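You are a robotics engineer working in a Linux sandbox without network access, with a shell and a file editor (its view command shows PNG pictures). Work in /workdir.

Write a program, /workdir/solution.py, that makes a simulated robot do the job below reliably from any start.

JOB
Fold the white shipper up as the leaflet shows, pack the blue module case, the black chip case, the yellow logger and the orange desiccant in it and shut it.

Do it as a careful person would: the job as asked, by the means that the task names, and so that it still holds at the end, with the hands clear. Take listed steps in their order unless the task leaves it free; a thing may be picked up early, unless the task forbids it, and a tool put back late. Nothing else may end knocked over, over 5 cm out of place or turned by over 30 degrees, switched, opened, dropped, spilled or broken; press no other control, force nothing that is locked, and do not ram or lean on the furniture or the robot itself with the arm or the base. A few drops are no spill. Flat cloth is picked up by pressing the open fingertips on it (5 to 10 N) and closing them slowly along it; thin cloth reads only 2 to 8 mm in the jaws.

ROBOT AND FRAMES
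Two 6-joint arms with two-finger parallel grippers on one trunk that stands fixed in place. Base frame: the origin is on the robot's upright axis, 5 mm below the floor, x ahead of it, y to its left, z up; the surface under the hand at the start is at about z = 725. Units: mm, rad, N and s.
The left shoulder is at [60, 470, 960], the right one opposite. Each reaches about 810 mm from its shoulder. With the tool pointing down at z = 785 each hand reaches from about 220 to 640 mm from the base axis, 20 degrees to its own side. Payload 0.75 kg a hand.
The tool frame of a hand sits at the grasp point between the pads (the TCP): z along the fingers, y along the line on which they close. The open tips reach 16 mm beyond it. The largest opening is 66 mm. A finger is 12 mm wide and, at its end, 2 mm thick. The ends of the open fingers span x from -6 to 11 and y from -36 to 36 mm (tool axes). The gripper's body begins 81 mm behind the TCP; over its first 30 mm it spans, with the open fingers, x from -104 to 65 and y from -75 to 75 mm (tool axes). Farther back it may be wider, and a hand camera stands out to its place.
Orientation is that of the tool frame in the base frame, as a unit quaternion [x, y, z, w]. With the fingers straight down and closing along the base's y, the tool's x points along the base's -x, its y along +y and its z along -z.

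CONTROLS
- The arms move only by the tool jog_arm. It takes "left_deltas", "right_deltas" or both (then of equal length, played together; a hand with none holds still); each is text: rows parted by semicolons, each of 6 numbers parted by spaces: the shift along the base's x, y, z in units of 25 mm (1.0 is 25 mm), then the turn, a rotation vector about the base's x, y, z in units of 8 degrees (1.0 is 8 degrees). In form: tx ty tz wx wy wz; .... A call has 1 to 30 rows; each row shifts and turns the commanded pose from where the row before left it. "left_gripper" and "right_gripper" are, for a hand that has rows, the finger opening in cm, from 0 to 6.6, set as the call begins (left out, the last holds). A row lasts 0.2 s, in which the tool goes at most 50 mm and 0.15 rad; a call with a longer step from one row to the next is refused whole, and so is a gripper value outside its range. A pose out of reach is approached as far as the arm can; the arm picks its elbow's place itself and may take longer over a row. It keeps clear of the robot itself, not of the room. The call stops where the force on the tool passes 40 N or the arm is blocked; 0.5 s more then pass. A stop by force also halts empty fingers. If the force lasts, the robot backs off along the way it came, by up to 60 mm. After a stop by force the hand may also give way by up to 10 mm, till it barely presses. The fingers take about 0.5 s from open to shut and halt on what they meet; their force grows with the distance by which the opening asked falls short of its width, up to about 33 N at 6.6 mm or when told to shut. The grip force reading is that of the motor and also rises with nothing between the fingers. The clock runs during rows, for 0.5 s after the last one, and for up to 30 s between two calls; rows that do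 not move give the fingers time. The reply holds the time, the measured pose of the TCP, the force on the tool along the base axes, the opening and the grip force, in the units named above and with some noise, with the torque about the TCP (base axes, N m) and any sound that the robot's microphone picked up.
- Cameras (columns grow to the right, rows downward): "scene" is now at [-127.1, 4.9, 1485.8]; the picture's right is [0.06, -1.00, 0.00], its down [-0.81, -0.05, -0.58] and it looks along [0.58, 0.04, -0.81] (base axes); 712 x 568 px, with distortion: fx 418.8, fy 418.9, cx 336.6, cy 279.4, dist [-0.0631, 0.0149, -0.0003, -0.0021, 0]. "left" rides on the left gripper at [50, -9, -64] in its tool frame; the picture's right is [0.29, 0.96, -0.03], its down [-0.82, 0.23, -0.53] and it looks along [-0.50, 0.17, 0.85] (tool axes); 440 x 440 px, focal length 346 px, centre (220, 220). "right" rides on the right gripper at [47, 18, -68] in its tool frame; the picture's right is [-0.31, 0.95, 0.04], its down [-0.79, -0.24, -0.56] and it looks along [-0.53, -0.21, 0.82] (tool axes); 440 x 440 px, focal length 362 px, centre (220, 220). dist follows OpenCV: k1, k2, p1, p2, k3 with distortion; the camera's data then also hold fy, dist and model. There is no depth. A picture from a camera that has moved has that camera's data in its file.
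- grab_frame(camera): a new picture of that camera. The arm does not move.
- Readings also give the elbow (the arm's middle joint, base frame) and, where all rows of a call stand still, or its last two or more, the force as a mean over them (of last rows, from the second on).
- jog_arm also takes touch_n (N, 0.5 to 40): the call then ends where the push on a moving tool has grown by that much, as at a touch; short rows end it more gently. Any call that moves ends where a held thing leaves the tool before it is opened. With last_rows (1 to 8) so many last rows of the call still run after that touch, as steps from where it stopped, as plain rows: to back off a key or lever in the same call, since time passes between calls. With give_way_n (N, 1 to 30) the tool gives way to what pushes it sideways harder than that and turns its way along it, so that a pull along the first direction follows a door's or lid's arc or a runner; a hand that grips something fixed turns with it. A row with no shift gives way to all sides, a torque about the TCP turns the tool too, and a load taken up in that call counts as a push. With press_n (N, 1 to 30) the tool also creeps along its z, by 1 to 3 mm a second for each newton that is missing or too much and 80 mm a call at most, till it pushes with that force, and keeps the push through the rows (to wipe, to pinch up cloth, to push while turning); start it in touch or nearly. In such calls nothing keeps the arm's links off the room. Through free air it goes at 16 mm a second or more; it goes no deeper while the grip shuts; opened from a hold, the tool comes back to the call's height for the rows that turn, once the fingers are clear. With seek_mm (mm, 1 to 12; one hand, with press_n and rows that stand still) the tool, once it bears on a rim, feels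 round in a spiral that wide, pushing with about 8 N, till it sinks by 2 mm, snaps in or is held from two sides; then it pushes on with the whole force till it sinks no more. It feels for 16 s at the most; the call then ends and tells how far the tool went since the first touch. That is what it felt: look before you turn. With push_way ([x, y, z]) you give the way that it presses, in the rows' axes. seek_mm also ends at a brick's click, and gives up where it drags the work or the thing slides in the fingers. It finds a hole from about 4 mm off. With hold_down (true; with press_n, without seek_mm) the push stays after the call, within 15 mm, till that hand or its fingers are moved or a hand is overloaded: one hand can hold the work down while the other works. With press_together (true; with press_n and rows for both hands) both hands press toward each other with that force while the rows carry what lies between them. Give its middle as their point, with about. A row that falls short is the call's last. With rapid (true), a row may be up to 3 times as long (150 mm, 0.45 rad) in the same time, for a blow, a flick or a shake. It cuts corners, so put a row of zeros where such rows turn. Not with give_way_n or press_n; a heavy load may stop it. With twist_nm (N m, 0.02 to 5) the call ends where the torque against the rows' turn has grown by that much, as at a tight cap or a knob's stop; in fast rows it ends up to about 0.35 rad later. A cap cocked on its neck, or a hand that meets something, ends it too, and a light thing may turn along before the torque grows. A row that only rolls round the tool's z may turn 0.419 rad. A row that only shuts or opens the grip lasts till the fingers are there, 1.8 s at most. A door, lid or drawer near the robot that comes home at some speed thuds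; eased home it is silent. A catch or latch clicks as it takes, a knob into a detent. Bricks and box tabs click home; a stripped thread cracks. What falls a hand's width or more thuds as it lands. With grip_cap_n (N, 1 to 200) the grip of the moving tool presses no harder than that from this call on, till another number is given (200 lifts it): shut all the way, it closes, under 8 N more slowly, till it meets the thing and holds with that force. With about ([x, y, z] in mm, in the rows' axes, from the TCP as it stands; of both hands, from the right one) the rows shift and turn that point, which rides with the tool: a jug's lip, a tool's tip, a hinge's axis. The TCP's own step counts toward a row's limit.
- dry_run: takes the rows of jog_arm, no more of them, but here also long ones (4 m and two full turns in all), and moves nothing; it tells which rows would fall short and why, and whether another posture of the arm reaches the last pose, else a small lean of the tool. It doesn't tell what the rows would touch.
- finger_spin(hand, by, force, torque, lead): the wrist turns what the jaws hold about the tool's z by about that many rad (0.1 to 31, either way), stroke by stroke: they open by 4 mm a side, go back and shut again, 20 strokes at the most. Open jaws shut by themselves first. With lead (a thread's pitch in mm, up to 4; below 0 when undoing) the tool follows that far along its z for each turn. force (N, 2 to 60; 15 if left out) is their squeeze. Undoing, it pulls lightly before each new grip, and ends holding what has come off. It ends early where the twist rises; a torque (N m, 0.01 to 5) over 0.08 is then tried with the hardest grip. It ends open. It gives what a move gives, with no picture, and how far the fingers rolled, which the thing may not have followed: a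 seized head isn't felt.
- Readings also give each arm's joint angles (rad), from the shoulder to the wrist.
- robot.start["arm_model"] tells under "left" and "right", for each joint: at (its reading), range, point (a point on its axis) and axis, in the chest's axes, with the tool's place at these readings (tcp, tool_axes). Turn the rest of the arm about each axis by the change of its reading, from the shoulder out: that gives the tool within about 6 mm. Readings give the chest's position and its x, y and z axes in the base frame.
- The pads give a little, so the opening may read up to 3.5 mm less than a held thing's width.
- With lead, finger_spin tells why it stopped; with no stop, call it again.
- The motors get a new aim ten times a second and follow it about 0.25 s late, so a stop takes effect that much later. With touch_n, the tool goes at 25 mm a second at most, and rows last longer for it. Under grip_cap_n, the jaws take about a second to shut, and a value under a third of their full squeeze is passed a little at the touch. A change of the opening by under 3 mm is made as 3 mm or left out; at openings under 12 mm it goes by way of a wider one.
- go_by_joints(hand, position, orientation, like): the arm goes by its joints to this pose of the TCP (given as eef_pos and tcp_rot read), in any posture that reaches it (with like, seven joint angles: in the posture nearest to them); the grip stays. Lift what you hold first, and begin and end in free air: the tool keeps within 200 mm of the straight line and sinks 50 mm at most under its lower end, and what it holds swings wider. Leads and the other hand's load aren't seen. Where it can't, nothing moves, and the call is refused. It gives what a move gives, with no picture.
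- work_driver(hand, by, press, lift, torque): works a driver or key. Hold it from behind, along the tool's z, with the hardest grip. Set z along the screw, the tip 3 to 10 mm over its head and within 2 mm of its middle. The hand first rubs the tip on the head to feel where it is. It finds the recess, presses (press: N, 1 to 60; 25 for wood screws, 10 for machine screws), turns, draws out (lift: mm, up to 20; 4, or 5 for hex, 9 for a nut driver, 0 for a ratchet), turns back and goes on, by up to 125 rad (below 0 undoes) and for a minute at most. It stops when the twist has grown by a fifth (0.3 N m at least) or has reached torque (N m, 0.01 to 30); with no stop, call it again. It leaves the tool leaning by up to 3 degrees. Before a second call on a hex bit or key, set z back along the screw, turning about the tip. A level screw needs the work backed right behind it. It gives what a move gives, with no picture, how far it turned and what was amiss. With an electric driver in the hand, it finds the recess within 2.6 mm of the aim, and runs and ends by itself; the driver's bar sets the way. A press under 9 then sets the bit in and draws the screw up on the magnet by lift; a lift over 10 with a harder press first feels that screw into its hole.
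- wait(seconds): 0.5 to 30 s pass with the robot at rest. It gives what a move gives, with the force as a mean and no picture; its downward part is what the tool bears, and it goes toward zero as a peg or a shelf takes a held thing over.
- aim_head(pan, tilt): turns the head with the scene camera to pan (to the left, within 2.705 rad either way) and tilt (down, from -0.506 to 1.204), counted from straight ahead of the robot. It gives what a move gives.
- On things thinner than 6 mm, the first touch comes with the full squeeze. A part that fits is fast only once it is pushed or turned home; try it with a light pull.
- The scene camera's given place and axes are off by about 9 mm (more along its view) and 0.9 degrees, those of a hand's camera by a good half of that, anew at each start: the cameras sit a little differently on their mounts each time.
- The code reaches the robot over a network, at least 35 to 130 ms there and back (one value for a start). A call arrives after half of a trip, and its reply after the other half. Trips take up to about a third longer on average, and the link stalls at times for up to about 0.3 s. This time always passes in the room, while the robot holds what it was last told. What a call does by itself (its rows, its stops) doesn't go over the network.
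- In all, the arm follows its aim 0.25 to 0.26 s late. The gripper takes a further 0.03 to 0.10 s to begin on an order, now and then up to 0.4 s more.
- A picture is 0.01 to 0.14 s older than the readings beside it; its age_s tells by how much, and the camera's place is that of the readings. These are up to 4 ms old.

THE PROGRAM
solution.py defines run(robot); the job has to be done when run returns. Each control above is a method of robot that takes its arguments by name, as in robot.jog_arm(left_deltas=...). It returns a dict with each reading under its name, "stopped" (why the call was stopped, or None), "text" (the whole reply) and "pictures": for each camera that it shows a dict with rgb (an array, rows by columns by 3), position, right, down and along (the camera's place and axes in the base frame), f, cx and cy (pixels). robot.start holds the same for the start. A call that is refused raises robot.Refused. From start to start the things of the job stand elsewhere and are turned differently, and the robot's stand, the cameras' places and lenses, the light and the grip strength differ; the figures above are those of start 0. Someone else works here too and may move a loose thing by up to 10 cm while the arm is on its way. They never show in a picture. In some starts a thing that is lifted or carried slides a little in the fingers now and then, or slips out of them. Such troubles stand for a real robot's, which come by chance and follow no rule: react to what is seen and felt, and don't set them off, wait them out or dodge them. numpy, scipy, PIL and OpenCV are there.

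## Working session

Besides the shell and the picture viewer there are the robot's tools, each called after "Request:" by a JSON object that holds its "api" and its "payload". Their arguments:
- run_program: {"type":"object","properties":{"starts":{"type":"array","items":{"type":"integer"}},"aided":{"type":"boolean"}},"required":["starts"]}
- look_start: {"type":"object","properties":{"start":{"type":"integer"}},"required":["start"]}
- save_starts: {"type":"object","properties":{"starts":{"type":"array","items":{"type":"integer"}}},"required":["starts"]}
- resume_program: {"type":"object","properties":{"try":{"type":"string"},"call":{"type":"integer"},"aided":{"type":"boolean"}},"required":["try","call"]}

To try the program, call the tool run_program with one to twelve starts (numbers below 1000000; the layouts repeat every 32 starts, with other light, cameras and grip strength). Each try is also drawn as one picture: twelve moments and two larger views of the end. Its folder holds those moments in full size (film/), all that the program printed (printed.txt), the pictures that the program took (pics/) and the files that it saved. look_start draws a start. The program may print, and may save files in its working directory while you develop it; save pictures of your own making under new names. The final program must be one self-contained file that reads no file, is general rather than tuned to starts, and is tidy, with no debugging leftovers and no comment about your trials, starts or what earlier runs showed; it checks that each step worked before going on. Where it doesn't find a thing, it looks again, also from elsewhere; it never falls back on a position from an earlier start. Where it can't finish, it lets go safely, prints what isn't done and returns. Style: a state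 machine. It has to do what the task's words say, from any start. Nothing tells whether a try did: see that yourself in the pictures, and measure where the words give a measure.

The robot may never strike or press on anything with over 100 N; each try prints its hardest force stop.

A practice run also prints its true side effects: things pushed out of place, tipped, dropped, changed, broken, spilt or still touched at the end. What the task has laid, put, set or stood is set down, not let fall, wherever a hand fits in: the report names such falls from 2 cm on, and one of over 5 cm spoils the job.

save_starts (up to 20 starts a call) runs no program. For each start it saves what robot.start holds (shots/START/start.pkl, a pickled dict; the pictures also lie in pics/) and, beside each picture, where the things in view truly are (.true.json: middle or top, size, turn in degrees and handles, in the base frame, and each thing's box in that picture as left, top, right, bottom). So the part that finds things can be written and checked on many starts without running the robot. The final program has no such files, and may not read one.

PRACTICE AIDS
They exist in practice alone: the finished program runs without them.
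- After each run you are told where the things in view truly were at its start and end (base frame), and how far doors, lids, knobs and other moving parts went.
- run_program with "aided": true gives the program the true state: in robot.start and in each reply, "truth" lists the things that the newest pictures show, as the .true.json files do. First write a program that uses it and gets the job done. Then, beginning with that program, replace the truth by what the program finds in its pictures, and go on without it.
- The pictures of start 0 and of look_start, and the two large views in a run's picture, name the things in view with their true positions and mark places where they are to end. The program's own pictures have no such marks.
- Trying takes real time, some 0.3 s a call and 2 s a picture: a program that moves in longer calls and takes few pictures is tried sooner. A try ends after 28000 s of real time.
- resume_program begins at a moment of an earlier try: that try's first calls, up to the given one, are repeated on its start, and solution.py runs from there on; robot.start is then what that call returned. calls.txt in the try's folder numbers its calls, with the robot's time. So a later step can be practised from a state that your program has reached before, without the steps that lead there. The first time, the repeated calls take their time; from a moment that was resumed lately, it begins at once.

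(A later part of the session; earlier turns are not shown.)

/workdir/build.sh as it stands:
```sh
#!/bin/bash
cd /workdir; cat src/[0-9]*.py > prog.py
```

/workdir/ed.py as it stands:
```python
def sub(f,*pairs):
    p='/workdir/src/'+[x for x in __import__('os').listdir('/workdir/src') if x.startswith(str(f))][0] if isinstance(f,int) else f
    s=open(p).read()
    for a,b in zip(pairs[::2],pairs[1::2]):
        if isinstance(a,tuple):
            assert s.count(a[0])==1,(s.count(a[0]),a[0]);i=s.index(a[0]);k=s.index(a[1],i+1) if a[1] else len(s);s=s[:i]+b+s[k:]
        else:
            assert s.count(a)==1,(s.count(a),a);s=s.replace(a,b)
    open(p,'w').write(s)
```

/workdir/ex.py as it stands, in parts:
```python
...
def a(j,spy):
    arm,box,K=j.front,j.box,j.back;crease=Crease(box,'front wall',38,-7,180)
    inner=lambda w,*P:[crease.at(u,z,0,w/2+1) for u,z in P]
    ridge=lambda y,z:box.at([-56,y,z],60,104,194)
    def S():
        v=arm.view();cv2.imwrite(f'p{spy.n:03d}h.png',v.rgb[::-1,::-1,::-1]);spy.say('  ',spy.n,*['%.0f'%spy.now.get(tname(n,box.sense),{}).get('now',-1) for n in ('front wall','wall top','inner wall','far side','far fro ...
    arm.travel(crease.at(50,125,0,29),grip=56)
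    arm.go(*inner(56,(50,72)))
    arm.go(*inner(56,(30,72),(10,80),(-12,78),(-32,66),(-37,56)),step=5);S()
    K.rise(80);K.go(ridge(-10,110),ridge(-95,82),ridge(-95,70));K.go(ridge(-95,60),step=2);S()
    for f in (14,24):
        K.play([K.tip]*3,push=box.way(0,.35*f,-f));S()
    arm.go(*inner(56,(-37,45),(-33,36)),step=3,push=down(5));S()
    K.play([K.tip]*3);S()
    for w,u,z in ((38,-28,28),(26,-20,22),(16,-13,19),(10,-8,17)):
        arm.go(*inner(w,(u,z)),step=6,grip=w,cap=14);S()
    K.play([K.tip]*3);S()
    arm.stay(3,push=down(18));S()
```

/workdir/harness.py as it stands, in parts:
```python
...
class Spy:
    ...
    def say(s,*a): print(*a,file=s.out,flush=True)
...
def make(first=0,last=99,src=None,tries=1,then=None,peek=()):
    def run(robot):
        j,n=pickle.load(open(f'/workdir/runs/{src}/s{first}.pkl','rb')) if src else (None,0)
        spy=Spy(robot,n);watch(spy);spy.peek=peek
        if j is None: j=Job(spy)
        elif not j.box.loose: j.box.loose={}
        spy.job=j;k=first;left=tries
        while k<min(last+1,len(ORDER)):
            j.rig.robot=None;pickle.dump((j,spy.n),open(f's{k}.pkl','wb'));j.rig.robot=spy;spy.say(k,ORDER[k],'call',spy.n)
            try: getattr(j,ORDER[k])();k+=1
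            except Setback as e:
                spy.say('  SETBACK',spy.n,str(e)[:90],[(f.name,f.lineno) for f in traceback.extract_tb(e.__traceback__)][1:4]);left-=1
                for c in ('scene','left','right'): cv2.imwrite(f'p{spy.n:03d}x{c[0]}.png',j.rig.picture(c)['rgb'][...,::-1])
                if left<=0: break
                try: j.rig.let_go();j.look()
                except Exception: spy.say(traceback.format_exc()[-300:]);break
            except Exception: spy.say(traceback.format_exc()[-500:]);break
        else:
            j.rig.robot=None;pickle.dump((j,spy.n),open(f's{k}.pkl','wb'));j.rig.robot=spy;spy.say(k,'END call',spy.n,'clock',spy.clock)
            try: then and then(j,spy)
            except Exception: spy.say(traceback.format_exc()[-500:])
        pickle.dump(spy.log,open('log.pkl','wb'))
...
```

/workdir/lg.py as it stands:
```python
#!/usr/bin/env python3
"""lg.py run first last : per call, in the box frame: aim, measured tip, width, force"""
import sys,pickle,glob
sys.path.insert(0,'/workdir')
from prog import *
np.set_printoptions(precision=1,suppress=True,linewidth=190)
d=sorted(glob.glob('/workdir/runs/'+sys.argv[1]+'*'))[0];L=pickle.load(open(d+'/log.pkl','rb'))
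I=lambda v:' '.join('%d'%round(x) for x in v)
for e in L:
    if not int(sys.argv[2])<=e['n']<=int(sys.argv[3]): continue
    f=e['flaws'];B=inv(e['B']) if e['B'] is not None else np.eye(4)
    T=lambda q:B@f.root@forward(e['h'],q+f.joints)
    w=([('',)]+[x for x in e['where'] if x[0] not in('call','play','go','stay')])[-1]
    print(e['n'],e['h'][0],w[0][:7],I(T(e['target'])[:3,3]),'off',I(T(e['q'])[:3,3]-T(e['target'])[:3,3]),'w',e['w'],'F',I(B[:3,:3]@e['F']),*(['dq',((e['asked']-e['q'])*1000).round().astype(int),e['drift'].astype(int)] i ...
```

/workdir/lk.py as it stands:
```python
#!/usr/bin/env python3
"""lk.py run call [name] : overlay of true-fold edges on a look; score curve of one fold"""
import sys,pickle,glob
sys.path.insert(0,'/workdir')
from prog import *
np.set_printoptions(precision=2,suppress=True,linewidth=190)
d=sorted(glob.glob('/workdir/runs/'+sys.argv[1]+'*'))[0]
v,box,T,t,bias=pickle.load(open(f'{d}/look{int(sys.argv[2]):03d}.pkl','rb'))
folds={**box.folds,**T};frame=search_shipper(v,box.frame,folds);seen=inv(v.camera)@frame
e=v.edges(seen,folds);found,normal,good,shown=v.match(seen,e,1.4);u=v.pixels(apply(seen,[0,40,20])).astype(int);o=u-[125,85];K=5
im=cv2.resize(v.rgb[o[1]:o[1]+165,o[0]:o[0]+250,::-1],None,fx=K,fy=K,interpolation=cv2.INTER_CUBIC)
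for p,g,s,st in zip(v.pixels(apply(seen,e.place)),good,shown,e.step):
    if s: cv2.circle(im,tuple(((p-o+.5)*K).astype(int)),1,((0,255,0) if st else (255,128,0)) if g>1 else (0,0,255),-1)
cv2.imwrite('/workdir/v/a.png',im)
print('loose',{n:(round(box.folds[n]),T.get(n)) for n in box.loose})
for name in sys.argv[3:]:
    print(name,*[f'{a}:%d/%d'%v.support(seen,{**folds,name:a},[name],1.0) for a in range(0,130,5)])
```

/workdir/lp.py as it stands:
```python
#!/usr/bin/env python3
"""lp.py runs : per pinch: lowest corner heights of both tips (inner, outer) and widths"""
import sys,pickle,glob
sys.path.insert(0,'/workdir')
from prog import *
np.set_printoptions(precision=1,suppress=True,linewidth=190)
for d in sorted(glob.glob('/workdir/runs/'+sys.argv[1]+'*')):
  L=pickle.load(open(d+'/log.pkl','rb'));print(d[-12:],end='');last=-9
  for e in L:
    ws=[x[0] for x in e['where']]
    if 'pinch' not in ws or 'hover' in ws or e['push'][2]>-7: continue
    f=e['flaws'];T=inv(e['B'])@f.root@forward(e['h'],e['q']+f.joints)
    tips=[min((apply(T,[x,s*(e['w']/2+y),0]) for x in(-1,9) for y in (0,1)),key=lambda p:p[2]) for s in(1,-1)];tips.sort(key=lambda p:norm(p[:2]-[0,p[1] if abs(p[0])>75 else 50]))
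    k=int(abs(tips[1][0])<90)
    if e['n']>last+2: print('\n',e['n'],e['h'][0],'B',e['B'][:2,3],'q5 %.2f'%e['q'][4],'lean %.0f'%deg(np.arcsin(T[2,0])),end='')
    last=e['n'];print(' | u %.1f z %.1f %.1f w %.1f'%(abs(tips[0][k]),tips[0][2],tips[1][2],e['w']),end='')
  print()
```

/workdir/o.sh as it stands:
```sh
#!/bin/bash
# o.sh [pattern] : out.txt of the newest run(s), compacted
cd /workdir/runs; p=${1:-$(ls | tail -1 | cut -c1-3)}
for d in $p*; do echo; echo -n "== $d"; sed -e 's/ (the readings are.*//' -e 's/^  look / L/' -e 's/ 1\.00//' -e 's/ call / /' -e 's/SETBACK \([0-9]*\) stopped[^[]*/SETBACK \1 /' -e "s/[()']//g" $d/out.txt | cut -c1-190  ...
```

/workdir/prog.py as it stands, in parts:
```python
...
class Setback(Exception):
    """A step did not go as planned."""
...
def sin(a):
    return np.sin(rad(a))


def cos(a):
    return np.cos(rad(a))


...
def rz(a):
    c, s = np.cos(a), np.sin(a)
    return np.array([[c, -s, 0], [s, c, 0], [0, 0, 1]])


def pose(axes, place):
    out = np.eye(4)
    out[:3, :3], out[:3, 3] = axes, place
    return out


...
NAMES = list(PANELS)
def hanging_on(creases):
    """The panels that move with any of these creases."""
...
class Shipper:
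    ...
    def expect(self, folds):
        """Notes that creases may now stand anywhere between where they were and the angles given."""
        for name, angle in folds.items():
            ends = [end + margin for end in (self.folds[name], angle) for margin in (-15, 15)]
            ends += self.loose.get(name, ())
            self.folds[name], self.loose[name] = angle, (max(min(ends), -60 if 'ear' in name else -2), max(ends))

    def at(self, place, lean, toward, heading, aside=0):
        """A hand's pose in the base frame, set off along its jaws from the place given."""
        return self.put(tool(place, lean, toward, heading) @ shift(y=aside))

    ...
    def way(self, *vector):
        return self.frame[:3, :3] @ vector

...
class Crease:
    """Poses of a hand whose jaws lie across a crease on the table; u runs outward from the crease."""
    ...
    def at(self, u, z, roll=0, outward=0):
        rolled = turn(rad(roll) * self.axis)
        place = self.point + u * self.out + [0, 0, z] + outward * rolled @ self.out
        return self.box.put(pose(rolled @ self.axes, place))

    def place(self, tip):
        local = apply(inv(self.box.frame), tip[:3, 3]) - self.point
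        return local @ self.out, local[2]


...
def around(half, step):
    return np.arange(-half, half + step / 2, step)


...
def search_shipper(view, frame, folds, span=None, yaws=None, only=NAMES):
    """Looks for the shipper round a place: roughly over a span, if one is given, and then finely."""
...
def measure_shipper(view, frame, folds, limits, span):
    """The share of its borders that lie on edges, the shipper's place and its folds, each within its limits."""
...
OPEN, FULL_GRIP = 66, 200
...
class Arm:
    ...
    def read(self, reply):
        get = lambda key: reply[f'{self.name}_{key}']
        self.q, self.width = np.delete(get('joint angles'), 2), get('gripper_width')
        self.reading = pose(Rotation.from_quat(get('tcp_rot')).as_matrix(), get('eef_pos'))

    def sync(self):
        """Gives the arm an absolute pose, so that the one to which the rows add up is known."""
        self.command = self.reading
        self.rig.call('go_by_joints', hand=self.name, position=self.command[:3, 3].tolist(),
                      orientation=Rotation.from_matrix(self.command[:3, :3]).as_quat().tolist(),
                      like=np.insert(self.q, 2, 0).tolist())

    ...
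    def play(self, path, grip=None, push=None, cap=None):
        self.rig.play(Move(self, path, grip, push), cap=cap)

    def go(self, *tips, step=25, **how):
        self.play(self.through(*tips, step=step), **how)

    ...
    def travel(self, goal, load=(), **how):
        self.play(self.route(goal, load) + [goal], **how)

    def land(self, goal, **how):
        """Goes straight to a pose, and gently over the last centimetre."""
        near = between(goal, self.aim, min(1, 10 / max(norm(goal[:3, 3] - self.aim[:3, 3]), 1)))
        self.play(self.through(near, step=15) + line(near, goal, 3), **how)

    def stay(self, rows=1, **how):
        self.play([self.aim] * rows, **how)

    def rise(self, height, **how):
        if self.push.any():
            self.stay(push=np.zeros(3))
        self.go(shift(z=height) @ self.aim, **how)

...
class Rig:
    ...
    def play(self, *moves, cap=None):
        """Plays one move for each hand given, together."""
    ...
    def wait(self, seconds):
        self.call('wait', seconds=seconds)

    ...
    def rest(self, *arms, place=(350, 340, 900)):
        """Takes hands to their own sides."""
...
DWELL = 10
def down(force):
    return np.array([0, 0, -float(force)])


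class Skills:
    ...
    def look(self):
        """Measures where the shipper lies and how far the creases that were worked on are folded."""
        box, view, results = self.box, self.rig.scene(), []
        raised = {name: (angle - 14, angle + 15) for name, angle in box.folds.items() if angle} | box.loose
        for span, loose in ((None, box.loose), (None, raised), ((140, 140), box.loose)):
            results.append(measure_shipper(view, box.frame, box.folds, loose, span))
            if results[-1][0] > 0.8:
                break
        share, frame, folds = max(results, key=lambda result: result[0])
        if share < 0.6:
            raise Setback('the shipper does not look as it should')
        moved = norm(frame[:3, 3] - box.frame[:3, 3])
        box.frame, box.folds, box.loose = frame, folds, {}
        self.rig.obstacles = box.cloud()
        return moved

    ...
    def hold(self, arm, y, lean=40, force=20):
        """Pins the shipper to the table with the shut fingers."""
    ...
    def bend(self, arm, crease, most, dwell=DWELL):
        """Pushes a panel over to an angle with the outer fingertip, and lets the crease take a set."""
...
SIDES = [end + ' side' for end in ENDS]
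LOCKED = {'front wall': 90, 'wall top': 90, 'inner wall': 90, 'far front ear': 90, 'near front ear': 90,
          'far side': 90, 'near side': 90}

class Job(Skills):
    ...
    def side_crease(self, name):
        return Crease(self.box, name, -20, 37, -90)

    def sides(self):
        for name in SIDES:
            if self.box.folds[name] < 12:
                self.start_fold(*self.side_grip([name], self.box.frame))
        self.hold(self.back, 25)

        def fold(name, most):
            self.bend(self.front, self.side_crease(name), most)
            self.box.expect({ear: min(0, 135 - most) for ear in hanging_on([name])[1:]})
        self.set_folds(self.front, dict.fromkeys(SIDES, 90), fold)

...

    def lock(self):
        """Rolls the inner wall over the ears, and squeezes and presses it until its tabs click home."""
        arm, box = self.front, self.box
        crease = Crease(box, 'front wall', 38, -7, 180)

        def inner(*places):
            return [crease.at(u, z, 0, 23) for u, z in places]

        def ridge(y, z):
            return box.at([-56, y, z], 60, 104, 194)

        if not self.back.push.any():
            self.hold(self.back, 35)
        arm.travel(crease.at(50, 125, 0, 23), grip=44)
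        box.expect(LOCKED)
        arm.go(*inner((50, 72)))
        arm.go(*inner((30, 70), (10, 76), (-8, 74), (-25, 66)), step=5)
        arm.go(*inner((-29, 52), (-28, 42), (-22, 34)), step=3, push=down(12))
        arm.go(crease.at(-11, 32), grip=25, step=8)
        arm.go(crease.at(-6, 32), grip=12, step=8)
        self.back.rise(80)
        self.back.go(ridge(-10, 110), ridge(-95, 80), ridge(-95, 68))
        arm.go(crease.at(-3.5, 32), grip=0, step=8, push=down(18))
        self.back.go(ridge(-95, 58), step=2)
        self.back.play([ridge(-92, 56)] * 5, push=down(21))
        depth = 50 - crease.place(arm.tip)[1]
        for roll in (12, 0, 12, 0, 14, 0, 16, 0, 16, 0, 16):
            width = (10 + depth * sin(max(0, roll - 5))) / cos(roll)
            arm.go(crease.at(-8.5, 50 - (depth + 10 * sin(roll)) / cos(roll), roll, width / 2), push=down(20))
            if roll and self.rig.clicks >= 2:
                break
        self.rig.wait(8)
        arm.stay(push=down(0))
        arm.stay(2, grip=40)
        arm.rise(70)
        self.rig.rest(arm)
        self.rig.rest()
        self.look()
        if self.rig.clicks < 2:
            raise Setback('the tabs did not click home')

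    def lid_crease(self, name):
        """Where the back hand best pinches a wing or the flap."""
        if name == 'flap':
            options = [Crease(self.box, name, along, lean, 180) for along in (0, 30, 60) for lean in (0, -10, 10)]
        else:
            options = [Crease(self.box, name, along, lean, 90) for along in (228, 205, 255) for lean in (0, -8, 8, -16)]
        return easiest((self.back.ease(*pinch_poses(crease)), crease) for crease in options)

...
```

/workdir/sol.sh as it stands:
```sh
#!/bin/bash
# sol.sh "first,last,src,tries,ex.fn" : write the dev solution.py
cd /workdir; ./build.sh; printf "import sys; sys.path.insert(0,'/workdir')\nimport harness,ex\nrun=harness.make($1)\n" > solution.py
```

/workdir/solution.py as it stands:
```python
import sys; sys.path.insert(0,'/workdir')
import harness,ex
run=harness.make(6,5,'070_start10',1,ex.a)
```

```bash
cd /workdir && export OMP_NUM_THREADS=1 OPENBLAS_NUM_THREADS=1 && python3 - <<'E'
from ed import sub
sub('ex.py',("    arm.travel(crease.at(50,125,0,29)",None),'''    for n in SIDES:
        box.folds[n]=81;j.bend(arm,j.side_crease(n),96,dwell=1);S()
    arm.travel(crease.at(50,125,0,29),grip=56)
    arm.go(*inner(56,(50,72)))
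    arm.go(*inner(56,(30,72),(10,80),(-12,78),(-32,66),(-37,56)),step=5);S()
    K.rise(80);K.go(ridge(-10,110),ridge(-95,82),ridge(-95,70));K.go(ridge(-95,57),step=2)
    K.play([K.aim]*3,push=box.way(0,5,-15))
    K.play([K.tip]*3,push=box.way(0,8,-22));S()
    arm.go(*inner(56,(-37,45),(-33,36)),step=3,push=down(5));S()
    for w,u,z in ((38,-28,28),(26,-20,22),(16,-13,19),(10,-8,17)):
        arm.go(*inner(w,(u,z)),step=6,grip=w*(w>10),cap=14);S()
    K.play([K.tip]*3);S()
    depth = 50 - crease.place(arm.tip)[1]
    for roll,cap in ((0,22),(10,22),(0,12),(12,25),(0,12),(12,200)):
        width = (10 + depth * sin(max(0, roll - 5))) / cos(roll)
        arm.go(crease.at(-8.5, 50 - (depth + 10 * sin(roll)) / cos(roll), roll, width / 2), push=down(15),cap=cap);S()
''')
E
./sol.sh "6,5,'070_start10',1,ex.a"
```

```text
(no output)
```

Request:
{"api": "resume_program", "payload": {"try": "070_start10", "call": 236, "aided": true}}

```text
start 10: the program ran to its end; ended at 660 s after 63 calls; force stops 0; side effects: shipper front is still touched; shipper inner is still touched; shipper roll is still touched; shipper right side is still touched; picture: runs/073_start10/film.png
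truly, at the start (base frame, mm): white shipper middle [477.0, 22.0, 716.0], turned 179.0 degrees; blue module case middle [531.0, 472.0, 723.0], turned 70.0 degrees; white shipper inside top [477.0, 20.0, 717.0], turned 179.0 degrees; black chip case middle [321.0, -405.0, 723.0], turned -74.0 degrees; yellow logger middle [259.0, -496.0, 723.0], turned -22.0 degrees; orange desiccant middle [506.0, 309.0, 724.0], turned 175.0 degrees; white shipper right front ear middle [353.0, 136.0, 716.0], turned to -0.0 degrees (shut 90.0, open 0.0); white shipper wall top middle [479.0, 161.0, 716.0], turned to -0.0 degrees (shut 90.0, open 0.0); white shipper front wall middle [479.0, 133.0, 716.0], turned to -0.0 degrees (shut 90.0, open 0.0); white shipper inner wall middle [480.0, 188.0, 716.0], turned to -0.0 degrees (shut 90.0, open 0.0); white shipper right side middle [351.0, 24.0, 716.0], turned to 0.0 degrees (shut 90.0, open 0.0); white shipper right lid wing middle [357.0, -197.0, 716.0], turned to 0.0 degrees (shut 90.0, open 0.0); white shipper lid middle [473.0, -196.0, 716.0], turned to 0.0 degrees (shut 90.0, open 0.0); white shipper right back ear middle [349.0, -87.0, 716.0], turned to 0.0 degrees (shut 90.0, open 0.0); white shipper left front ear middle [605.0, 132.0, 716.0], turned to -0.0 degrees (shut 90.0, open 0.0); white shipper lid flap middle [471.0, -297.0, 716.0], turned to 0.0 degrees (shut 90.0, open 0.0)
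truly, at the end (base frame, mm): white shipper middle [417.0, 58.0, 716.0], turned 180.0 degrees; blue module case middle [531.0, 472.0, 723.0], turned 70.0 degrees; black chip case middle [321.0, -405.0, 723.0], turned -74.0 degrees; yellow logger middle [259.0, -496.0, 723.0], turned -22.0 degrees; orange desiccant middle [506.0, 309.0, 724.0], turned 175.0 degrees; white shipper inner wall middle [417.0, 133.0, 743.0], turned to 93.3 degrees (shut 90.0, open 0.0); white shipper right front ear middle [344.0, 140.0, 741.0], turned to 91.6 degrees (shut 90.0, open 0.0); white shipper front wall middle [417.0, 144.0, 740.0], turned to 90.6 degrees (shut 90.0, open 0.0); white shipper wall top middle [417.0, 140.0, 766.0], turned to 74.9 degrees (shut 90.0, open 0.0); white shipper right side middle [315.0, 58.0, 740.0], turned to 88.3 degrees (shut 90.0, open 0.0); white shipper left side middle [519.0, 58.0, 740.0], turned to 88.5 degrees (shut 90.0, open 0.0); white shipper left back ear middle [491.0, -26.0, 741.0], turned to 88.7 degrees (shut 90.0, open 0.0); white shipper back wall middle [417.0, -53.0, 716.0], turned to 0.0 degrees (shut 90.0, open 0.0); white shipper lid middle [417.0, -159.0, 716.0], turned to -0.0 degrees (shut 90.0, open 0.0); white shipper right lid wing middle [301.0, -162.0, 716.0], turned to 0.0 degrees (shut 90.0, open 0.0); white shipper left lid wing middle [533.0, -163.0, 716.0], turned to 0.3 degrees (shut 90.0, open 0.0)
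truly, parts that move: white shipper right front ear turns from 90 (shut) to 0 (open) degrees: -0 at the start, -0 to 93.7 on the way, 91.6 at the end; white shipper wall top turns from 90 (shut) to 0 (open) degrees: -0 at the start, -0 to 81.1 on the way, 74.9 at the end; white shipper front wall turns from 90 (shut) to 0 (open) degrees: -0 at the start, -0 to 90.7 on the way, 90.6 at the end; white shipper inner wall turns from 90 (shut) to 0 (open) degrees: -0 at the start, -0 to 93.3 on the way, 93.3 at the end; white shipper right side turns from 90 (shut) to 0 (open) degrees: 0 at the start, 0 to 92 on the way, 88.3 at the end; white shipper right lid wing turns from 90 (shut) to 0 (open) degrees: 0 at the start, 0 to 0 on the way, 0 at the end; white shipper lid turns from 90 (shut) to 0 (open) degrees: 0 at the start, 0 to 0 on the way, -0 at the end; white shipper right back ear turns from 90 (shut) to 0 (open) degrees: 0 at the start, 0 to 86.6 on the way, 86.6 at the end
```

```bash
cd /workdir && ./o.sh; ./lg.py 073 256 300
```

```text
== 073_start10
6 END 236 clock 0: |   250 52 19 30 83 82 |   264 52 19 30 82 81 |   268 91 36 50 80 95 |   275 90 52 39 83 96 |   277 90 68 56 87 93 |   279 90 71 64 87 92 |   281 89 76 76 88 91 |   283 89 80 86 88 90 |   285 89 80 86 88 90 |   287 89 81 85 89 90 |   289 89 81 85 89 90 |   291 89 80 87 89 90 |   293 89 80 86 89 90 |   295 90 77 90 88 91 |   297 90 78 89 88 90 |   299 91 75 93 88 91
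256 l bend -66 -16 47 off -9 -3 -4 w 52.5 F -10 -7 3
257 l bend -65 -17 48 off -10 -3 -5 w 52.5 F -10 -6 1
258 l bend -63 -17 48 off -13 -2 -5 w 52.7 F -11 -7 3
259 l bend -61 -18 48 off -14 -1 -5 w 52.9 F -12 -8 4
260 l bend -59 -19 49 off -15 1 -5 w 52.7 F -11 -7 1
262 l bend -93 -20 39 off 1 -1 2 w 52.1 F 5 4 -5
263 l rise -93 -20 84 off -1 -2 0 w 52.1 F 3 4 -4
265 l travel 38 -166 125 off 0 -3 1 w 56.1 F -9 -5 0
266 l  38 -166 72 off 2 -3 1 w 56.1 F 2 1 3
267 l  38 -79 56 off 1 -4 4 w 55.6 F -10 -8 6
269 r rise 0 35 9 off 0 -2 0 w 0.0 F -3 2 3
270 r rise 0 35 89 off -1 -2 -3 w 0.0 F 5 -5 -5
271 r  -56 -95 70 off -2 -1 1 w 0.0 F -3 6 7
272 r  -56 -95 57 off 1 -1 1 w 0.0 F -3 6 4
273 r  -56 -95 57 off 2 0 -2 w 0.0 F -1 -1 18
274 r  -54 -95 55 off 0 1 -2 w 0.0 F -6 4 32
276 l  38 -83 36 off 0 -1 3 w 55.9 F 1 2 10
278 l  38 -79 28 off 0 3 3 w 37.8 F -5 -3 8
280 l  38 -81 22 off -1 4 4 w 27.3 F 5 5 8
282 l  38 -83 19 off -2 4 3 w 16.8 F 6 7 11
284 l  38 -85 17 off -2 6 4 w 16.4 F 8 8 12
286 r  -55 -93 52 off 0 0 -1 w 0.0 F -2 -4 29
288 l  38 -83 21 off -2 4 1 w 16.2 F 10 9 4
290 l  38 -84 20 off -2 5 -1 w 18.9 F -4 -3 16
292 l  38 -83 21 off -1 4 -2 w 16.8 F 15 14 0
294 l  38 -85 20 off -1 5 -2 w 19.5 F -4 -3 13
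296 l  38 -83 21 off -3 4 -5 w 17.0 F 12 13 -5
298 l  38 -85 20 off -2 4 -4 w 18.9 F -6 -5 12
```

```bash
cd /workdir && export OMP_NUM_THREADS=1 OPENBLAS_NUM_THREADS=1 && python3 - <<'E'
from ed import sub
sub(7,'''        for name in SIDES:
            if box.folds[name] < 86:
                self.bend(arm, self.side_crease(name), 93, dwell=2)
''','',
("    def lock(self):","    def lid_crease"),'''    def lock(self):
        """Rolls the inner wall over the ears, and squeezes and presses it until its tabs click home."""
        box, front, back = self.box, self.front, self.back
        crease = Crease(box, 'front wall', 38, -7, 180)

        def inner(width, *places):
            return [crease.at(u, z, 0, width / 2 + 1) for u, z in places]

        def ridge(y, z):
            return box.at([-56, y, z], 60, 104, 194)

        def press(*forces):
            for force in forces:
                back.play([back.tip] * 3, push=box.way(0, force / 3, -force))

        if not back.push.any():
            self.hold(back, 35)
        front.travel(*inner(56, (50, 125)), grip=56)
        box.expect(LOCKED)
        front.go(*inner(56, (50, 72)))
        front.go(*inner(56, (30, 72), (10, 80), (-12, 78), (-32, 66), (-37, 56)), step=5)
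        back.rise(80)
        back.go(ridge(-10, 110), ridge(-95, 82))
        back.land(ridge(-95, 57))
        press(15, 22)
        front.go(*inner(56, (-37, 45), (-33, 36)), step=3, push=down(5))
        for width, u, z in ((38, -28, 28), (26, -20, 22), (16, -13, 19)):
            front.go(*inner(width, (u, z)), step=6, grip=width, cap=14)
        self.rig.wait(DWELL)
        press(2)
        front.go(*inner(10, (-8, 21)), grip=0, push=down(0), cap=FULL_GRIP)
        if front.width > 11.5:
            raise Setback('the inner wall does not go down')
        press(15, 24)
        depth = 50 - crease.place(front.tip)[1]
        for roll in (10, 0, 12, 0, 14, 0, 14):
            if self.rig.clicks < 2:
                width = (10 + depth * sin(max(0, roll - 5))) / cos(roll)
                front.go(crease.at(-8.5, 50 - (depth + 10 * sin(roll)) / cos(roll), roll, width / 2),
                         push=down(12), cap=FULL_GRIP if roll else 12)
        front.stay(push=down(0))
        front.stay(2, grip=40, cap=FULL_GRIP)
        self.rig.wait(DWELL)
        front.rise(70)
        self.rig.rest(front)
        self.rig.rest()
        if self.rig.clicks < 2:
            raise Setback('the tabs did not click home')
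        box.loose = {}

''')
sub('harness.py',"        elif not j.box.loose: j.box.loose={}\n","""        else:
            j.box.loose=j.box.loose or {};j.rig.robot=spy;spy.job=j
            for a in j.rig.arms.values():
                q=a.q
                if a.name+'_joint angles' in robot.start: a.read(robot.start)
                if np.abs(q-a.q).max()>.02: spy.say('resync',a.name);a.target=a.q;a.sync()
""")
import pickle
from harness import *
j,n=pickle.load(open('runs/070_start10/s6.pkl','rb'));j.box.folds['far side']=81;pickle.dump((j,n),open('runs/070_start10/s6.pkl','wb'))
E
./sol.sh "6,8,'070_start10',1,peek=('F','lock','wall top','inner wall')"
```

```text
(no output)
```

Request:
{"api": "resume_program", "payload": {"try": "070_start10", "call": 236, "aided": true}}

```text
start 10: the program ran to its end; ended at 959 s after 183 calls; force stops 0; side effects: none; picture: runs/074_start10/film.png
truly, at the start (base frame, mm): white shipper middle [477.0, 22.0, 716.0], turned 179.0 degrees; blue module case middle [531.0, 472.0, 723.0], turned 70.0 degrees; white shipper inside top [477.0, 20.0, 717.0], turned 179.0 degrees; black chip case middle [321.0, -405.0, 723.0], turned -74.0 degrees; yellow logger middle [259.0, -496.0, 723.0], turned -22.0 degrees; orange desiccant middle [506.0, 309.0, 724.0], turned 175.0 degrees; white shipper right front ear middle [353.0, 136.0, 716.0], turned to -0.0 degrees (shut 90.0, open 0.0); white shipper wall top middle [479.0, 161.0, 716.0], turned to -0.0 degrees (shut 90.0, open 0.0); white shipper front wall middle [479.0, 133.0, 716.0], turned to -0.0 degrees (shut 90.0, open 0.0); white shipper inner wall middle [480.0, 188.0, 716.0], turned to -0.0 degrees (shut 90.0, open 0.0); white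 shipper right side middle [351.0, 24.0, 716.0], turned to 0.0 degrees (shut 90.0, open 0.0); white shipper right lid wing middle [357.0, -197.0, 716.0], turned to 0.0 degrees (shut 90.0, open 0.0); white shipper lid middle [473.0, -196.0, 716.0], turned to 0.0 degrees (shut 90.0, open 0.0); white shipper right back ear middle [349.0, -87.0, 716.0], turned to 0.0 degrees (shut 90.0, open 0.0); white shipper left front ear middle [605.0, 132.0, 716.0], turned to -0.0 degrees (shut 90.0, open 0.0); white shipper lid flap middle [471.0, -297.0, 716.0], turned to 0.0 degrees (shut 90.0, open 0.0)
truly, at the end (base frame, mm): white shipper middle [406.0, 56.0, 716.0], turned 176.0 degrees; blue module case middle [531.0, 472.0, 723.0], turned 70.0 degrees; white shipper inside top [406.0, 54.0, 717.0], turned 176.0 degrees; black chip case middle [321.0, -405.0, 723.0], turned -74.0 degrees; yellow logger middle [259.0, -496.0, 723.0], turned -22.0 degrees; orange desiccant middle [506.0, 309.0, 724.0], turned 175.0 degrees; white shipper wall top middle [413.0, 139.0, 765.0], turned to 80.1 degrees (shut 90.0, open 0.0); white shipper inner wall middle [412.0, 135.0, 742.0], turned to 99.0 degrees (shut 90.0, open 0.0); white shipper front wall middle [413.0, 142.0, 740.0], turned to 89.5 degrees (shut 90.0, open 0.0); white shipper left side middle [508.0, 48.0, 740.0], turned to 88.8 degrees (shut 90.0, open 0.0); white shipper right side middle [304.0, 64.0, 740.0], turned to 88.7 degrees (shut 90.0, open 0.0); white shipper left back ear middle [474.0, -34.0, 741.0], turned to 88.5 degrees (shut 90.0, open 0.0); white shipper right back ear middle [325.0, -23.0, 741.0], turned to 86.4 degrees (shut 90.0, open 0.0); white shipper lid flap middle [382.0, -252.0, 733.0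], turned to 60.5 degrees (shut 90.0, open 0.0); white shipper back wall middle [398.0, -55.0, 716.0], turned to -0.0 degrees (shut 90.0, open 0.0); white shipper right lid wing middle [291.0, -157.0, 735.0], turned to 86.9 degrees (shut 90.0, open 0.0)
truly, parts that move: white shipper right front ear turns from 90 (shut) to 0 (open) degrees: -0 at the start, -0 to 97 on the way, 89.6 at the end; white shipper wall top turns from 90 (shut) to 0 (open) degrees: -0 at the start, -0 to 80.1 on the way, 80.1 at the end; white shipper front wall turns from 90 (shut) to 0 (open) degrees: -0 at the start, -0 to 91.4 on the way, 89.5 at the end; white shipper inner wall turns from 90 (shut) to 0 (open) degrees: -0 at the start, -0 to 113.4 on the way, 99 at the end; white shipper right side turns from 90 (shut) to 0 (open) degrees: 0 at the start, 0 to 88.8 on the way, 88.7 at the end; white shipper right lid wing turns from 90 (shut) to 0 (open) degrees: 0 at the start, 0 to 145.8 on the way, 86.9 at the end; white shipper lid turns from 90 (shut) to 0 (open) degrees: 0 at the start, 0 to 0.1 on the way, 0 at the end; white shipper right back ear turns from 90 (shut) to 0 (open) degrees: 0 at the start, 0 to 86.5 on the way, 86.4 at the end
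```

```bash
cd /workdir && ./o.sh
```

```text
== 074_start10
6 lock 236: |  pk 238 19 30 |  pk 240 19 30 |  pk 242 32 52 |  pk 246 33 51 |  pk 248 33 51 |  pk 250 38 48 |  pk 252 45 42 |  pk 254 46 72 |  pk 256 45 82 |  pk 258 45 93 |  pk 260 47 103 |  !! 262 [stopped in row 1 left hand: the held thing left the tool; the commanded pose is now the measured one] |  pk 263 59 111 |  pk 267 70 101 |  pk 269 70 110 |  pk 271 70 110 |  pk 273 70 110 |  pk 275 77 104 |  !! 276 [heard: click, click] |  pk 277 80 101 |  pk 279 80 101 |  pk 281 80 99 |  pk 285 80 99 |  pk 289 80 99
7 wings 289: | L301 0.91 wt=90/80 iw=90/99 fw=7/8 | L313 0.90 wt=90/80 iw=90/99 fw=25/26 | L325 0.90 wt=90/80 iw=90/99 nw=1/0 | L337 0.90 wt=90/80 iw=90/99 nw=4/4 | L349 0.91 wt=90/80 iw=90/99 nw=4/4 | L361 0.90 wt=90/80 iw=90/99 nw=24/25 | L373 0.89 wt=90/80 iw=90/99 f=22/23 | L402 0.60 [10.2 -6.8] wt=91/80 iw=90/99 f=73/60 fw=86/87 ns=76/89 nw=58/87 | L411 0.70 [ 9.6 -7.6] wt=91/80 iw=90/99 f=73/60 ns=76/89 nw=82/87
8 back_wall 414: | L416 0.54 [ 9.6 -7.6] fw=102/90 wt=91/80 iw=90/99 f=73/60 ns=76/89 |  SETBACK 416 the shipper does not look as it should [back_wall, 1490, hold_ridge, 1071, hover, 1056]
```

```bash
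cd /workdir && sed -n 1,175p src/3_vision.py; cat ev.py; ./lg.py 074 374 401 | awk 'NR<=3 || /bend/' | cut -c1-70 | head -24
```

```text
# ---------------------------------------------------------------- seeing

HEAD_SPREAD = np.array([6, 6, 9, 0.016, 0.016, 0.016])
MOUNT_SPREAD = 0.55 * HEAD_SPREAD


class View:
    """A picture, the pose of its camera and the part of it that the robot does not cover."""

    def __init__(self, picture, camera, parts=()):
        self.rgb, self.camera = np.asarray(picture['rgb']), camera
        self.focal = np.array([picture['f'], picture.get('fy') or picture['f']])
        self.centre = np.array([picture['cx'], picture['cy']]) - 0.5
        self.lens = np.array(picture.get('dist', np.zeros(5)), float)
        self.gray = cv2.GaussianBlur(self.rgb.min(2).astype(np.float32), (0, 0), 0.6) + 5
        free = np.zeros(self.gray.shape, np.uint8)
        free[4:-4, 4:-4] = 1
        for part in parts:
            points = apply(inv(camera), part)
            ahead = points[points[:, 2] > 10]
            if len(ahead) > 2:
                cv2.fillConvexPoly(free, cv2.convexHull(self.pixels(ahead).astype(np.int32)), 0)
        self.free = free > 0

    def pixels(self, points):
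        """Where points of the camera's frame show."""
        x, y = np.moveaxis(points[..., :2] / np.maximum(points[..., 2:], 1), -1, 0)
        if self.lens.any():
            k1, k2, p1, p2, k3 = self.lens
            x, y = x.clip(-2, 2), y.clip(-2, 2)
            r = np.minimum(x * x + y * y, 3)
            x, y = x * k + 2 * p1 * x * y + p2 * (r + 2 * x * x), y * k + 2 * p2 * x * y + p1 * (r + 2 * y * y)
        return np.stack([x, y], -1) * self.focal + self.centre

    def cells(self, pixels):
        rows, columns = self.gray.shape
        whole = np.rint(pixels).astype(int)
        return whole[..., 1].clip(0, rows - 1), whole[..., 0].clip(0, columns - 1)

    def edges(self, seen, folds, only=NAMES):
        """The shipper's borders, where `seen` is its pose in the camera's frame."""
        return shipper_edges(folds, inv(seen)[:3, 3], self.focal[0], only)

    def best(self, candidates, edges, play):
        """The candidate for `seen` that has most card inside the outline and table outside it."""
        some = np.flatnonzero(edges.step)[::3]
        band = np.array([edges.place[some] + s * play * edges.across[some] for s in (-1, 1)]).reshape(-1, 3)
        level, scores = np.log(cv2.GaussianBlur(self.gray, (0, 0), 1.5)), []
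        for batch in np.array_split(candidates, len(candidates) // 1000 + 1):
            cells = self.cells(self.pixels(band @ batch[:, :3, :3].transpose(0, 2, 1) + batch[:, None, :3, 3]))
            inside, outside = np.split(level[cells], 2, 1)
            free = np.logical_and(*np.split(self.free[cells], 2, 1))
            scores.append(((inside - outside).clip(-0.2, 0.35) * free).sum(1))
        return candidates[np.concatenate(scores).argmax()]

    def match(self, seen, edges, reach):
        """For each border point: the edge's pixel, its normal, how clear it is, whether it is in view."""
        at = self.pixels(apply(seen, edges.place))
        normal = unit(self.pixels(apply(seen, edges.place + edges.across)) - at)
        offsets = np.arange(-reach, reach + 0.01, 0.2)
        gray = []
        for side in (-1, 0, 1):
            p = at[:, None] + (offsets + side * edges.breadth[:, None])[..., None] * normal[:, None]
            gray.append(map_coordinates(self.gray, [p[..., 1], p[..., 0]], order=3, prefilter=False))
        inner, middle, outer = gray
        strength = np.where(edges.step[:, None], inner - outer,
                            (inner + outer) / 2 - middle - 0.3 * np.abs(inner - outer))
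        peak = (strength * (1 - 0.3 * (offsets / max(reach, 5)) ** 2)).argmax(1)
        found = at + offsets[peak][:, None] * normal
        shown = self.free[self.cells(at)] & self.free[self.cells(found)]
        clear = strength.max(1) / (middle.max(1) + 1) / np.where(edges.step, 0.07, 0.035)
        return found, normal, clear * (shown & (peak > 0) & (peak < len(offsets) - 1)), shown

    def misfit(self, seen, edges, reach):
        """A function of `seen` and the folds: the borders' distances from the edges found near them."""
        found, normal, clear, _ = self.match(seen, edges, reach)
        good = clear > 1

        def distances(other, folds=None):
            place = edges.place if folds is None else folded(folds, edges.panel, edges.flat)
            return ((self.pixels(apply(other, place[good])) - found[good]) * normal[good]).sum(1)
        return distances

    def support(self, seen, folds, only=NAMES, reach=1.4, full=1):
        """How many border points lie on an edge, faint ones counting less, and how many are in view."""
        clear, shown = self.match(seen, self.edges(seen, folds, only), reach)[2:]
        return np.minimum(clear[clear > 1] / full, 1).sum(), shown.sum()

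    def from_above(self, image, middle, span, height, scale):
        """An image of this view, laid out on a level plane: rows along x, columns along y."""
        x, y = np.meshgrid(*[np.arange(m - s, m + s, scale) for m, s in zip(middle, span)], indexing='ij')
        at = self.pixels(apply(inv(self.camera), np.stack([x, y, x * 0 + height], -1))).astype(np.float32)
        return cv2.remap(image, at[..., 0], at[..., 1], cv2.INTER_LINEAR)


def solve(residuals, start, noise):
    """A robust fit of unknowns that are each expected within 1 of zero."""
    def cost(x):
        r = residuals(x) / noise
        return np.r_[np.sign(r) * np.sqrt(np.log1p(r * r)), x]
    return least_squares(cost, start, method='lm', xtol=1e-4, ftol=1e-5).x


def slides(xs, ys, yaws):
    """Every combination of shifts and turns in the table's plane."""
    grid = corners(xs, ys, rad(yaws))
    out = np.tile(np.eye(4), (len(grid), 1, 1))
    out[:, :3, :3], out[:, :2, 3] = turn(grid * [0, 0, 1]), grid[:, :2]
    return out


def around(half, step):
    return np.arange(-half, half + step / 2, step)


def fit_shipper(view, frame, folds, loose=(), only=NAMES):
    """Refines the shipper's place on the table and the angles of the loose creases."""
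    def state(x):
        angles = {name: folds[name] + 5 * d for name, d in zip(loose, x[3:])}
        return frame @ pose(rz(0.04 * x[2]), [8 * x[0], 8 * x[1], 0]), {**folds, **angles}

    def seen(x):
        placed, angles = state(x)
        return inv(view.camera) @ placed, angles

    x = np.zeros(3 + len(loose))
    for reach in (2, 1.4) if loose else (4, 2, 1.4):
        distances = view.misfit(seen(x)[0], view.edges(*seen(x), only), reach)
        x = solve(lambda x: distances(*seen(x)), x, reach / 3)
    return state(x)


def search_shipper(view, frame, folds, span=None, yaws=None, only=NAMES):
    """Looks for the shipper round a place: roughly over a span, if one is given, and then finely."""
    seen = inv(view.camera) @ frame
    if span:
        seen = view.best(seen @ slides(around(span[0], 14), around(span[1], 14), yaws),
                         view.edges(seen, folds, only), 14)
    seen = view.best(seen @ slides(around(16, 4), around(16, 4), around(6, 1)), view.edges(seen, folds, only), 5)
    return fit_shipper(view, view.camera @ seen, folds, only=only)[0]


def find_fold(view, frame, folds, name, limits, only):
    """The angle of one crease at which the borders of the panels given lie best on edges."""
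    angles = np.arange(*limits, 2.0)
    found, shown = np.transpose([view.support(inv(view.camera) @ frame, {**folds, name: angle}, only, 1.2, 4)
                                 for angle in angles])
    return angles[np.argmax((found - 0.3 * shown) / (shown.max() + 12) - np.abs(angles - folds[name]) / 600)]


def measure_shipper(view, frame, folds, limits, span):
    """The share of its borders that lie on edges, the shipper's place and its folds, each within its limits."""
    loose, folds = [name for name in NAMES if name in limits], dict(folds)
    steady = [name for name in NAMES if name not in hanging_on(loose)]
    frame = search_shipper(view, frame, folds, span, around(42, 6), steady)
    for k, name in enumerate(loose):
        known = [panel for panel in hanging_on([name]) if panel not in hanging_on(loose[k + 1:])]
        folds[name] = find_fold(view, frame, folds, name, limits[name], known)
    frame, folds = fit_shipper(view, frame, folds, loose)
    found, shown = view.support(inv(view.camera) @ frame, folds)
    return found / max(shown, 50), frame, folds


def settle(view, seen, edges, spread, reaches):
    """Refines the pose of an outline in a camera's frame in all six directions."""
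    x = np.zeros(6)
    for reach in reaches:
        distances = view.misfit(nudge(x * spread) @ seen, edges, reach)
        x = solve(lambda x: distances(nudge(x * spread) @ seen), x, reach / 4)
    return nudge(x * spread) @ seen


def settle_scene(view, frame):
    seen = inv(view.camera) @ frame
#!/usr/bin/env python3
"""ev.py globs : re-run look() on saved looks; print those whose folds differ from the truth"""
import sys,pickle,glob,os,types
os.environ['OMP_NUM_THREADS']=os.environ['OPENBLAS_NUM_THREADS']='1'
sys.path.insert(0,'/workdir')
from prog import *
from multiprocessing import Pool
def one(f):
    v,box,T,t,bias=pickle.load(open(f,'rb'));loose=set(box.loose)
    if not loose: return None
    j=Skills.__new__(Skills);j.box=box;j.rig=types.SimpleNamespace(scene=lambda:v);j.items={};j.packed=[]
    try: box.loose=box.loose if isinstance(box.loose,dict) else {n:(max(-60 if 'ear' in n else -2,box.folds[n]-(15 if 'side' in n and box.folds[n]>75 else 95)),box.folds[n]+15) for n in box.loose};j.look();s='%.2f'%np.divide(*v.support(inv(v.camera)@box.frame,box.folds))
    except Setback as e: s=str(e)
    e=norm(box.frame[:2,3]-t['centre'][:2]-bias) if t else 0
    bad=[f"{''.join(w[0] for w in n.split())}={box.folds[n]:.0f}/{T[n]:.0f}" for n in NAMES if n in loose and n in T and abs(box.folds[n]-T[n])>5]
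    return f"{f[14:]} {s} e={e:.1f} {' '.join(bad)}" if bad or e>3 or len(s)>4 else ''
with Pool(os.cpu_count()) as p: R=[r for r in p.map(one,sorted(sum((glob.glob(f'/workdir/runs/{g}*/look*.pkl') for g in sys.argv[1:]),[]))) if r is not None]
print(*filter(None,R),len(R),sep='\n')
374 l travel 0 162 94 off 0 1 -1 w 0.0 F -8 -9 3
376 l land 0 162 9 off 1 1 3 w 0.0 F -5 -5 4
377 l hold 0 162 9 off 0 1 0 w 0.0 F -4 -3 23
381 r bend 46 235 25 off 7 2 6 w 52.3 F 5 0 7
382 r bend 39 233 19 off 8 4 5 w 52.5 F 5 1 6
384 r bend 83 235 35 off -2 1 2 w 52.1 F -6 2 2
388 r bend -46 235 25 off -8 -3 3 w 52.5 F -6 2 7
389 r bend -39 237 23 off -11 -5 1 w 52.5 F -8 1 5
390 r bend -35 240 24 off -12 -5 0 w 52.5 F -8 1 4
392 r bend -83 235 35 off -1 1 2 w 52.1 F 5 -3 -5
396 r bend 0 264 36 off 0 7 0 w 52.5 F -6 9 4
397 r bend 0 258 36 off 1 6 1 w 52.5 F -5 8 3
399 r bend 0 294 28 off -1 2 2 w 52.1 F 1 -1 2
```

```bash
cd /workdir && export OMP_NUM_THREADS=1 OPENBLAS_NUM_THREADS=1 && cat lk.py | tail -12; ./lk.py 074 402; nproc
```

```text
np.set_printoptions(precision=2,suppress=True,linewidth=190)
d=sorted(glob.glob('/workdir/runs/'+sys.argv[1]+'*'))[0]
v,box,T,t,bias=pickle.load(open(f'{d}/look{int(sys.argv[2]):03d}.pkl','rb'))
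folds={**box.folds,**T};frame=search_shipper(v,box.frame,folds);seen=inv(v.camera)@frame
e=v.edges(seen,folds);found,normal,good,shown=v.match(seen,e,1.4);u=v.pixels(apply(seen,[0,40,20])).astype(int);o=u-[125,85];K=5
im=cv2.resize(v.rgb[o[1]:o[1]+165,o[0]:o[0]+250,::-1],None,fx=K,fy=K,interpolation=cv2.INTER_CUBIC)
for p,g,s,st in zip(v.pixels(apply(seen,e.place)),good,shown,e.step):
    if s: cv2.circle(im,tuple(((p-o+.5)*K).astype(int)),1,((0,255,0) if st else (255,128,0)) if g>1 else (0,0,255),-1)
cv2.imwrite('/workdir/v/a.png',im)
print('loose',{n:(round(box.folds[n]),T.get(n)) for n in box.loose})
for name in sys.argv[3:]:
    print(name,*[f'{a}:%d/%d'%v.support(seen,{**folds,name:a},[name],1.0) for a in range(0,130,5)])
loose {'far wing': (87, 86.7), 'near wing': (87, 86.9), 'flap': (65, 60.5)}
1
```

View /workdir/v/a.png

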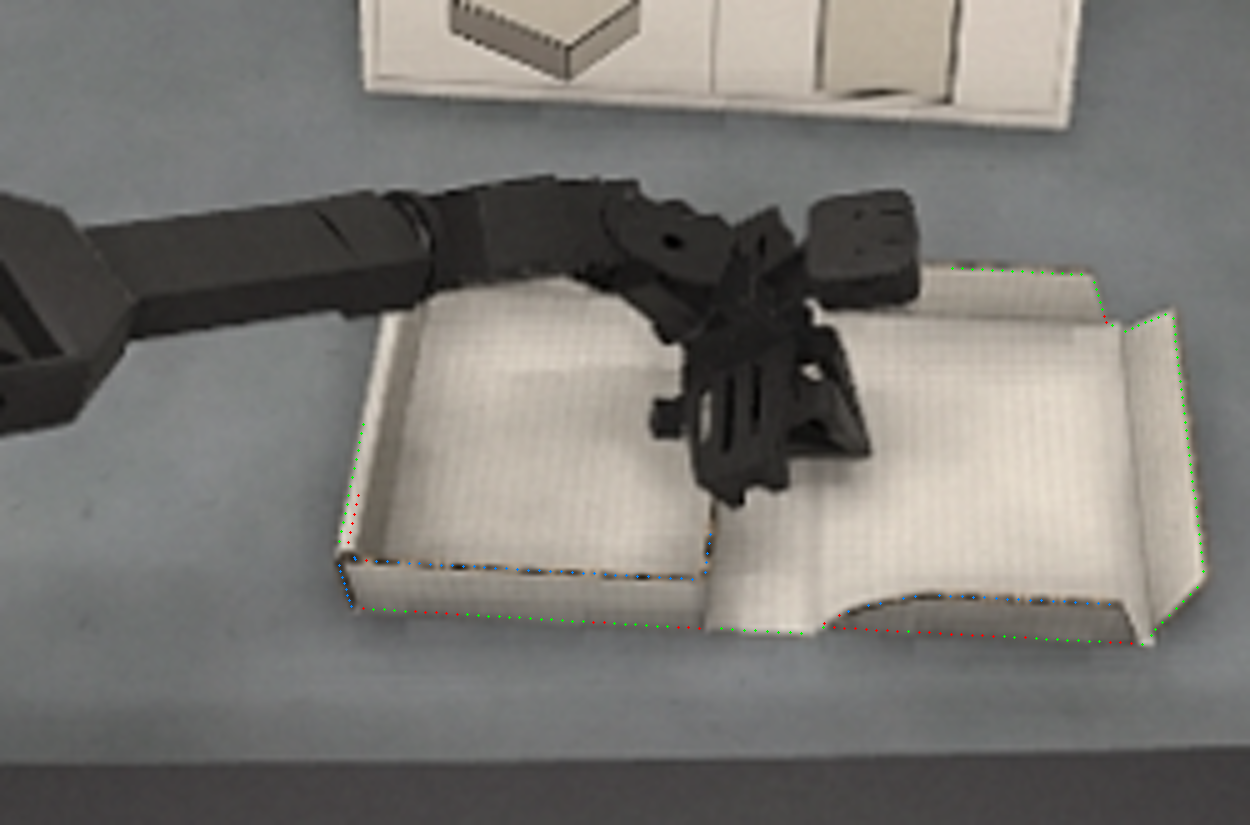

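```bash
cd /workdir && export OMP_NUM_THREADS=1 OPENBLAS_NUM_THREADS=1 && python3 - <<'E'
from ed import sub
sub(3,"def measure_shipper(view, frame, folds, limits, span):","def measure_shipper(view, frame, folds, limits):",
'''    steady = [name for name in NAMES if name not in hanging_on(loose)]
    frame = search_shipper(view, frame, folds, span, around(42, 6), steady)
''','',"span=None, yaws=None, only=NAMES):","span=None, yaws=around(42, 6), only=NAMES):")
sub(6,("        for span, loose in","            if results"),'''        steady = [name for name in NAMES if name not in hanging_on(box.loose)]
        for span, only, loose in ((None, steady, box.loose), (None, NAMES, box.loose), ((140, 140), NAMES, box.loose),
                                  ((28, 28), steady, raised)):
            frame = search_shipper(view, box.frame, box.folds, span, only=only)
            results.append(measure_shipper(view, frame, box.folds, loose))
''')
sub('ev.py',"    if not loose: return None\n","    P=float(os.environ.get('P',0));r=np.random.default_rng(len(f)+int(f[-7:-4])).uniform(-1,1,3);box.frame=box.frame@pose(rz(r[2]*min(P/140,.5)),[*r[:2]*P,0])\n    if not loose and not P: return None\n")
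E
./build.sh; time ./ev.py 074; P=12 ./ev.py 074; P=90 ./ev.py 074; ./lp.py 074 | cut -c1-170
```

```text
074_start10/look411.pkl 0.76 e=11.3 nw=78/87
9
074_start10/look411.pkl 0.76 e=11.6 nw=78/87
074_start10/look416.pkl 0.73 e=11.9 
19
074_start10/look315.pkl the shipper does not look as it should e=41.2 
074_start10/look351.pkl the shipper does not look as it should e=84.3 
074_start10/look411.pkl 0.69 e=12.3 
074_start10/look416.pkl the shipper does not look as it should e=46.3 
19
/074_start10
 293 r B [416.2  54.6] q5 1.15 lean -0 | u 79.8 z 2.9 -0.1 w 65.7 | u 78.3 z 2.4 -0.3 w 56.9 | u 241.3 z 30.3 3.1 w 48.3
 305 r B [415.2  52.9] q5 1.11 lean -0 | u 82.5 z 2.7 0.5 w 65.9 | u 80.2 z 2.5 0.1 w 54.2 | u 76.2 z 3.4 30.6 w 47.5
 317 r B [411.2  52.2] q5 0.73 lean 8 | u 82.2 z 3.7 0.8 w 65.3 | u 87.4 z 3.2 0.9 w 55.4 | u 86.5 z 3.7 30.1 w 46.6
 329 r B [409.3  52.6] q5 0.73 lean 8 | u 82.4 z 3.0 0.6 w 65.7 | u 85.8 z 3.4 1.2 w 55.2 | u 85.5 z 3.1 29.2 w 46.0
 341 r B [407.6  52.6] q5 0.72 lean 8 | u 81.0 z 4.4 0.9 w 65.7 | u 91.4 z 3.5 0.8 w 55.0 | u 93.9 z 3.9 30.1 w 46.4
 353 r B [406.6  52.2] q5 0.73 lean 8 | u 81.2 z 3.4 1.5 w 65.5 | u 83.4 z 3.1 1.3 w 56.1 | u 82.6 z 3.8 32.1 w 50.4
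 365 r B [406.4  52.4] q5 0.55 lean 0 | u 282.6 z 3.7 0.9 w 65.9 | u 285.0 z 3.1 0.8 w 55.6 | u 284.8 z 3.5 32.1 w 49.8
real	0m2.650s
user	0m3.110s
sys	0m0.072s
```

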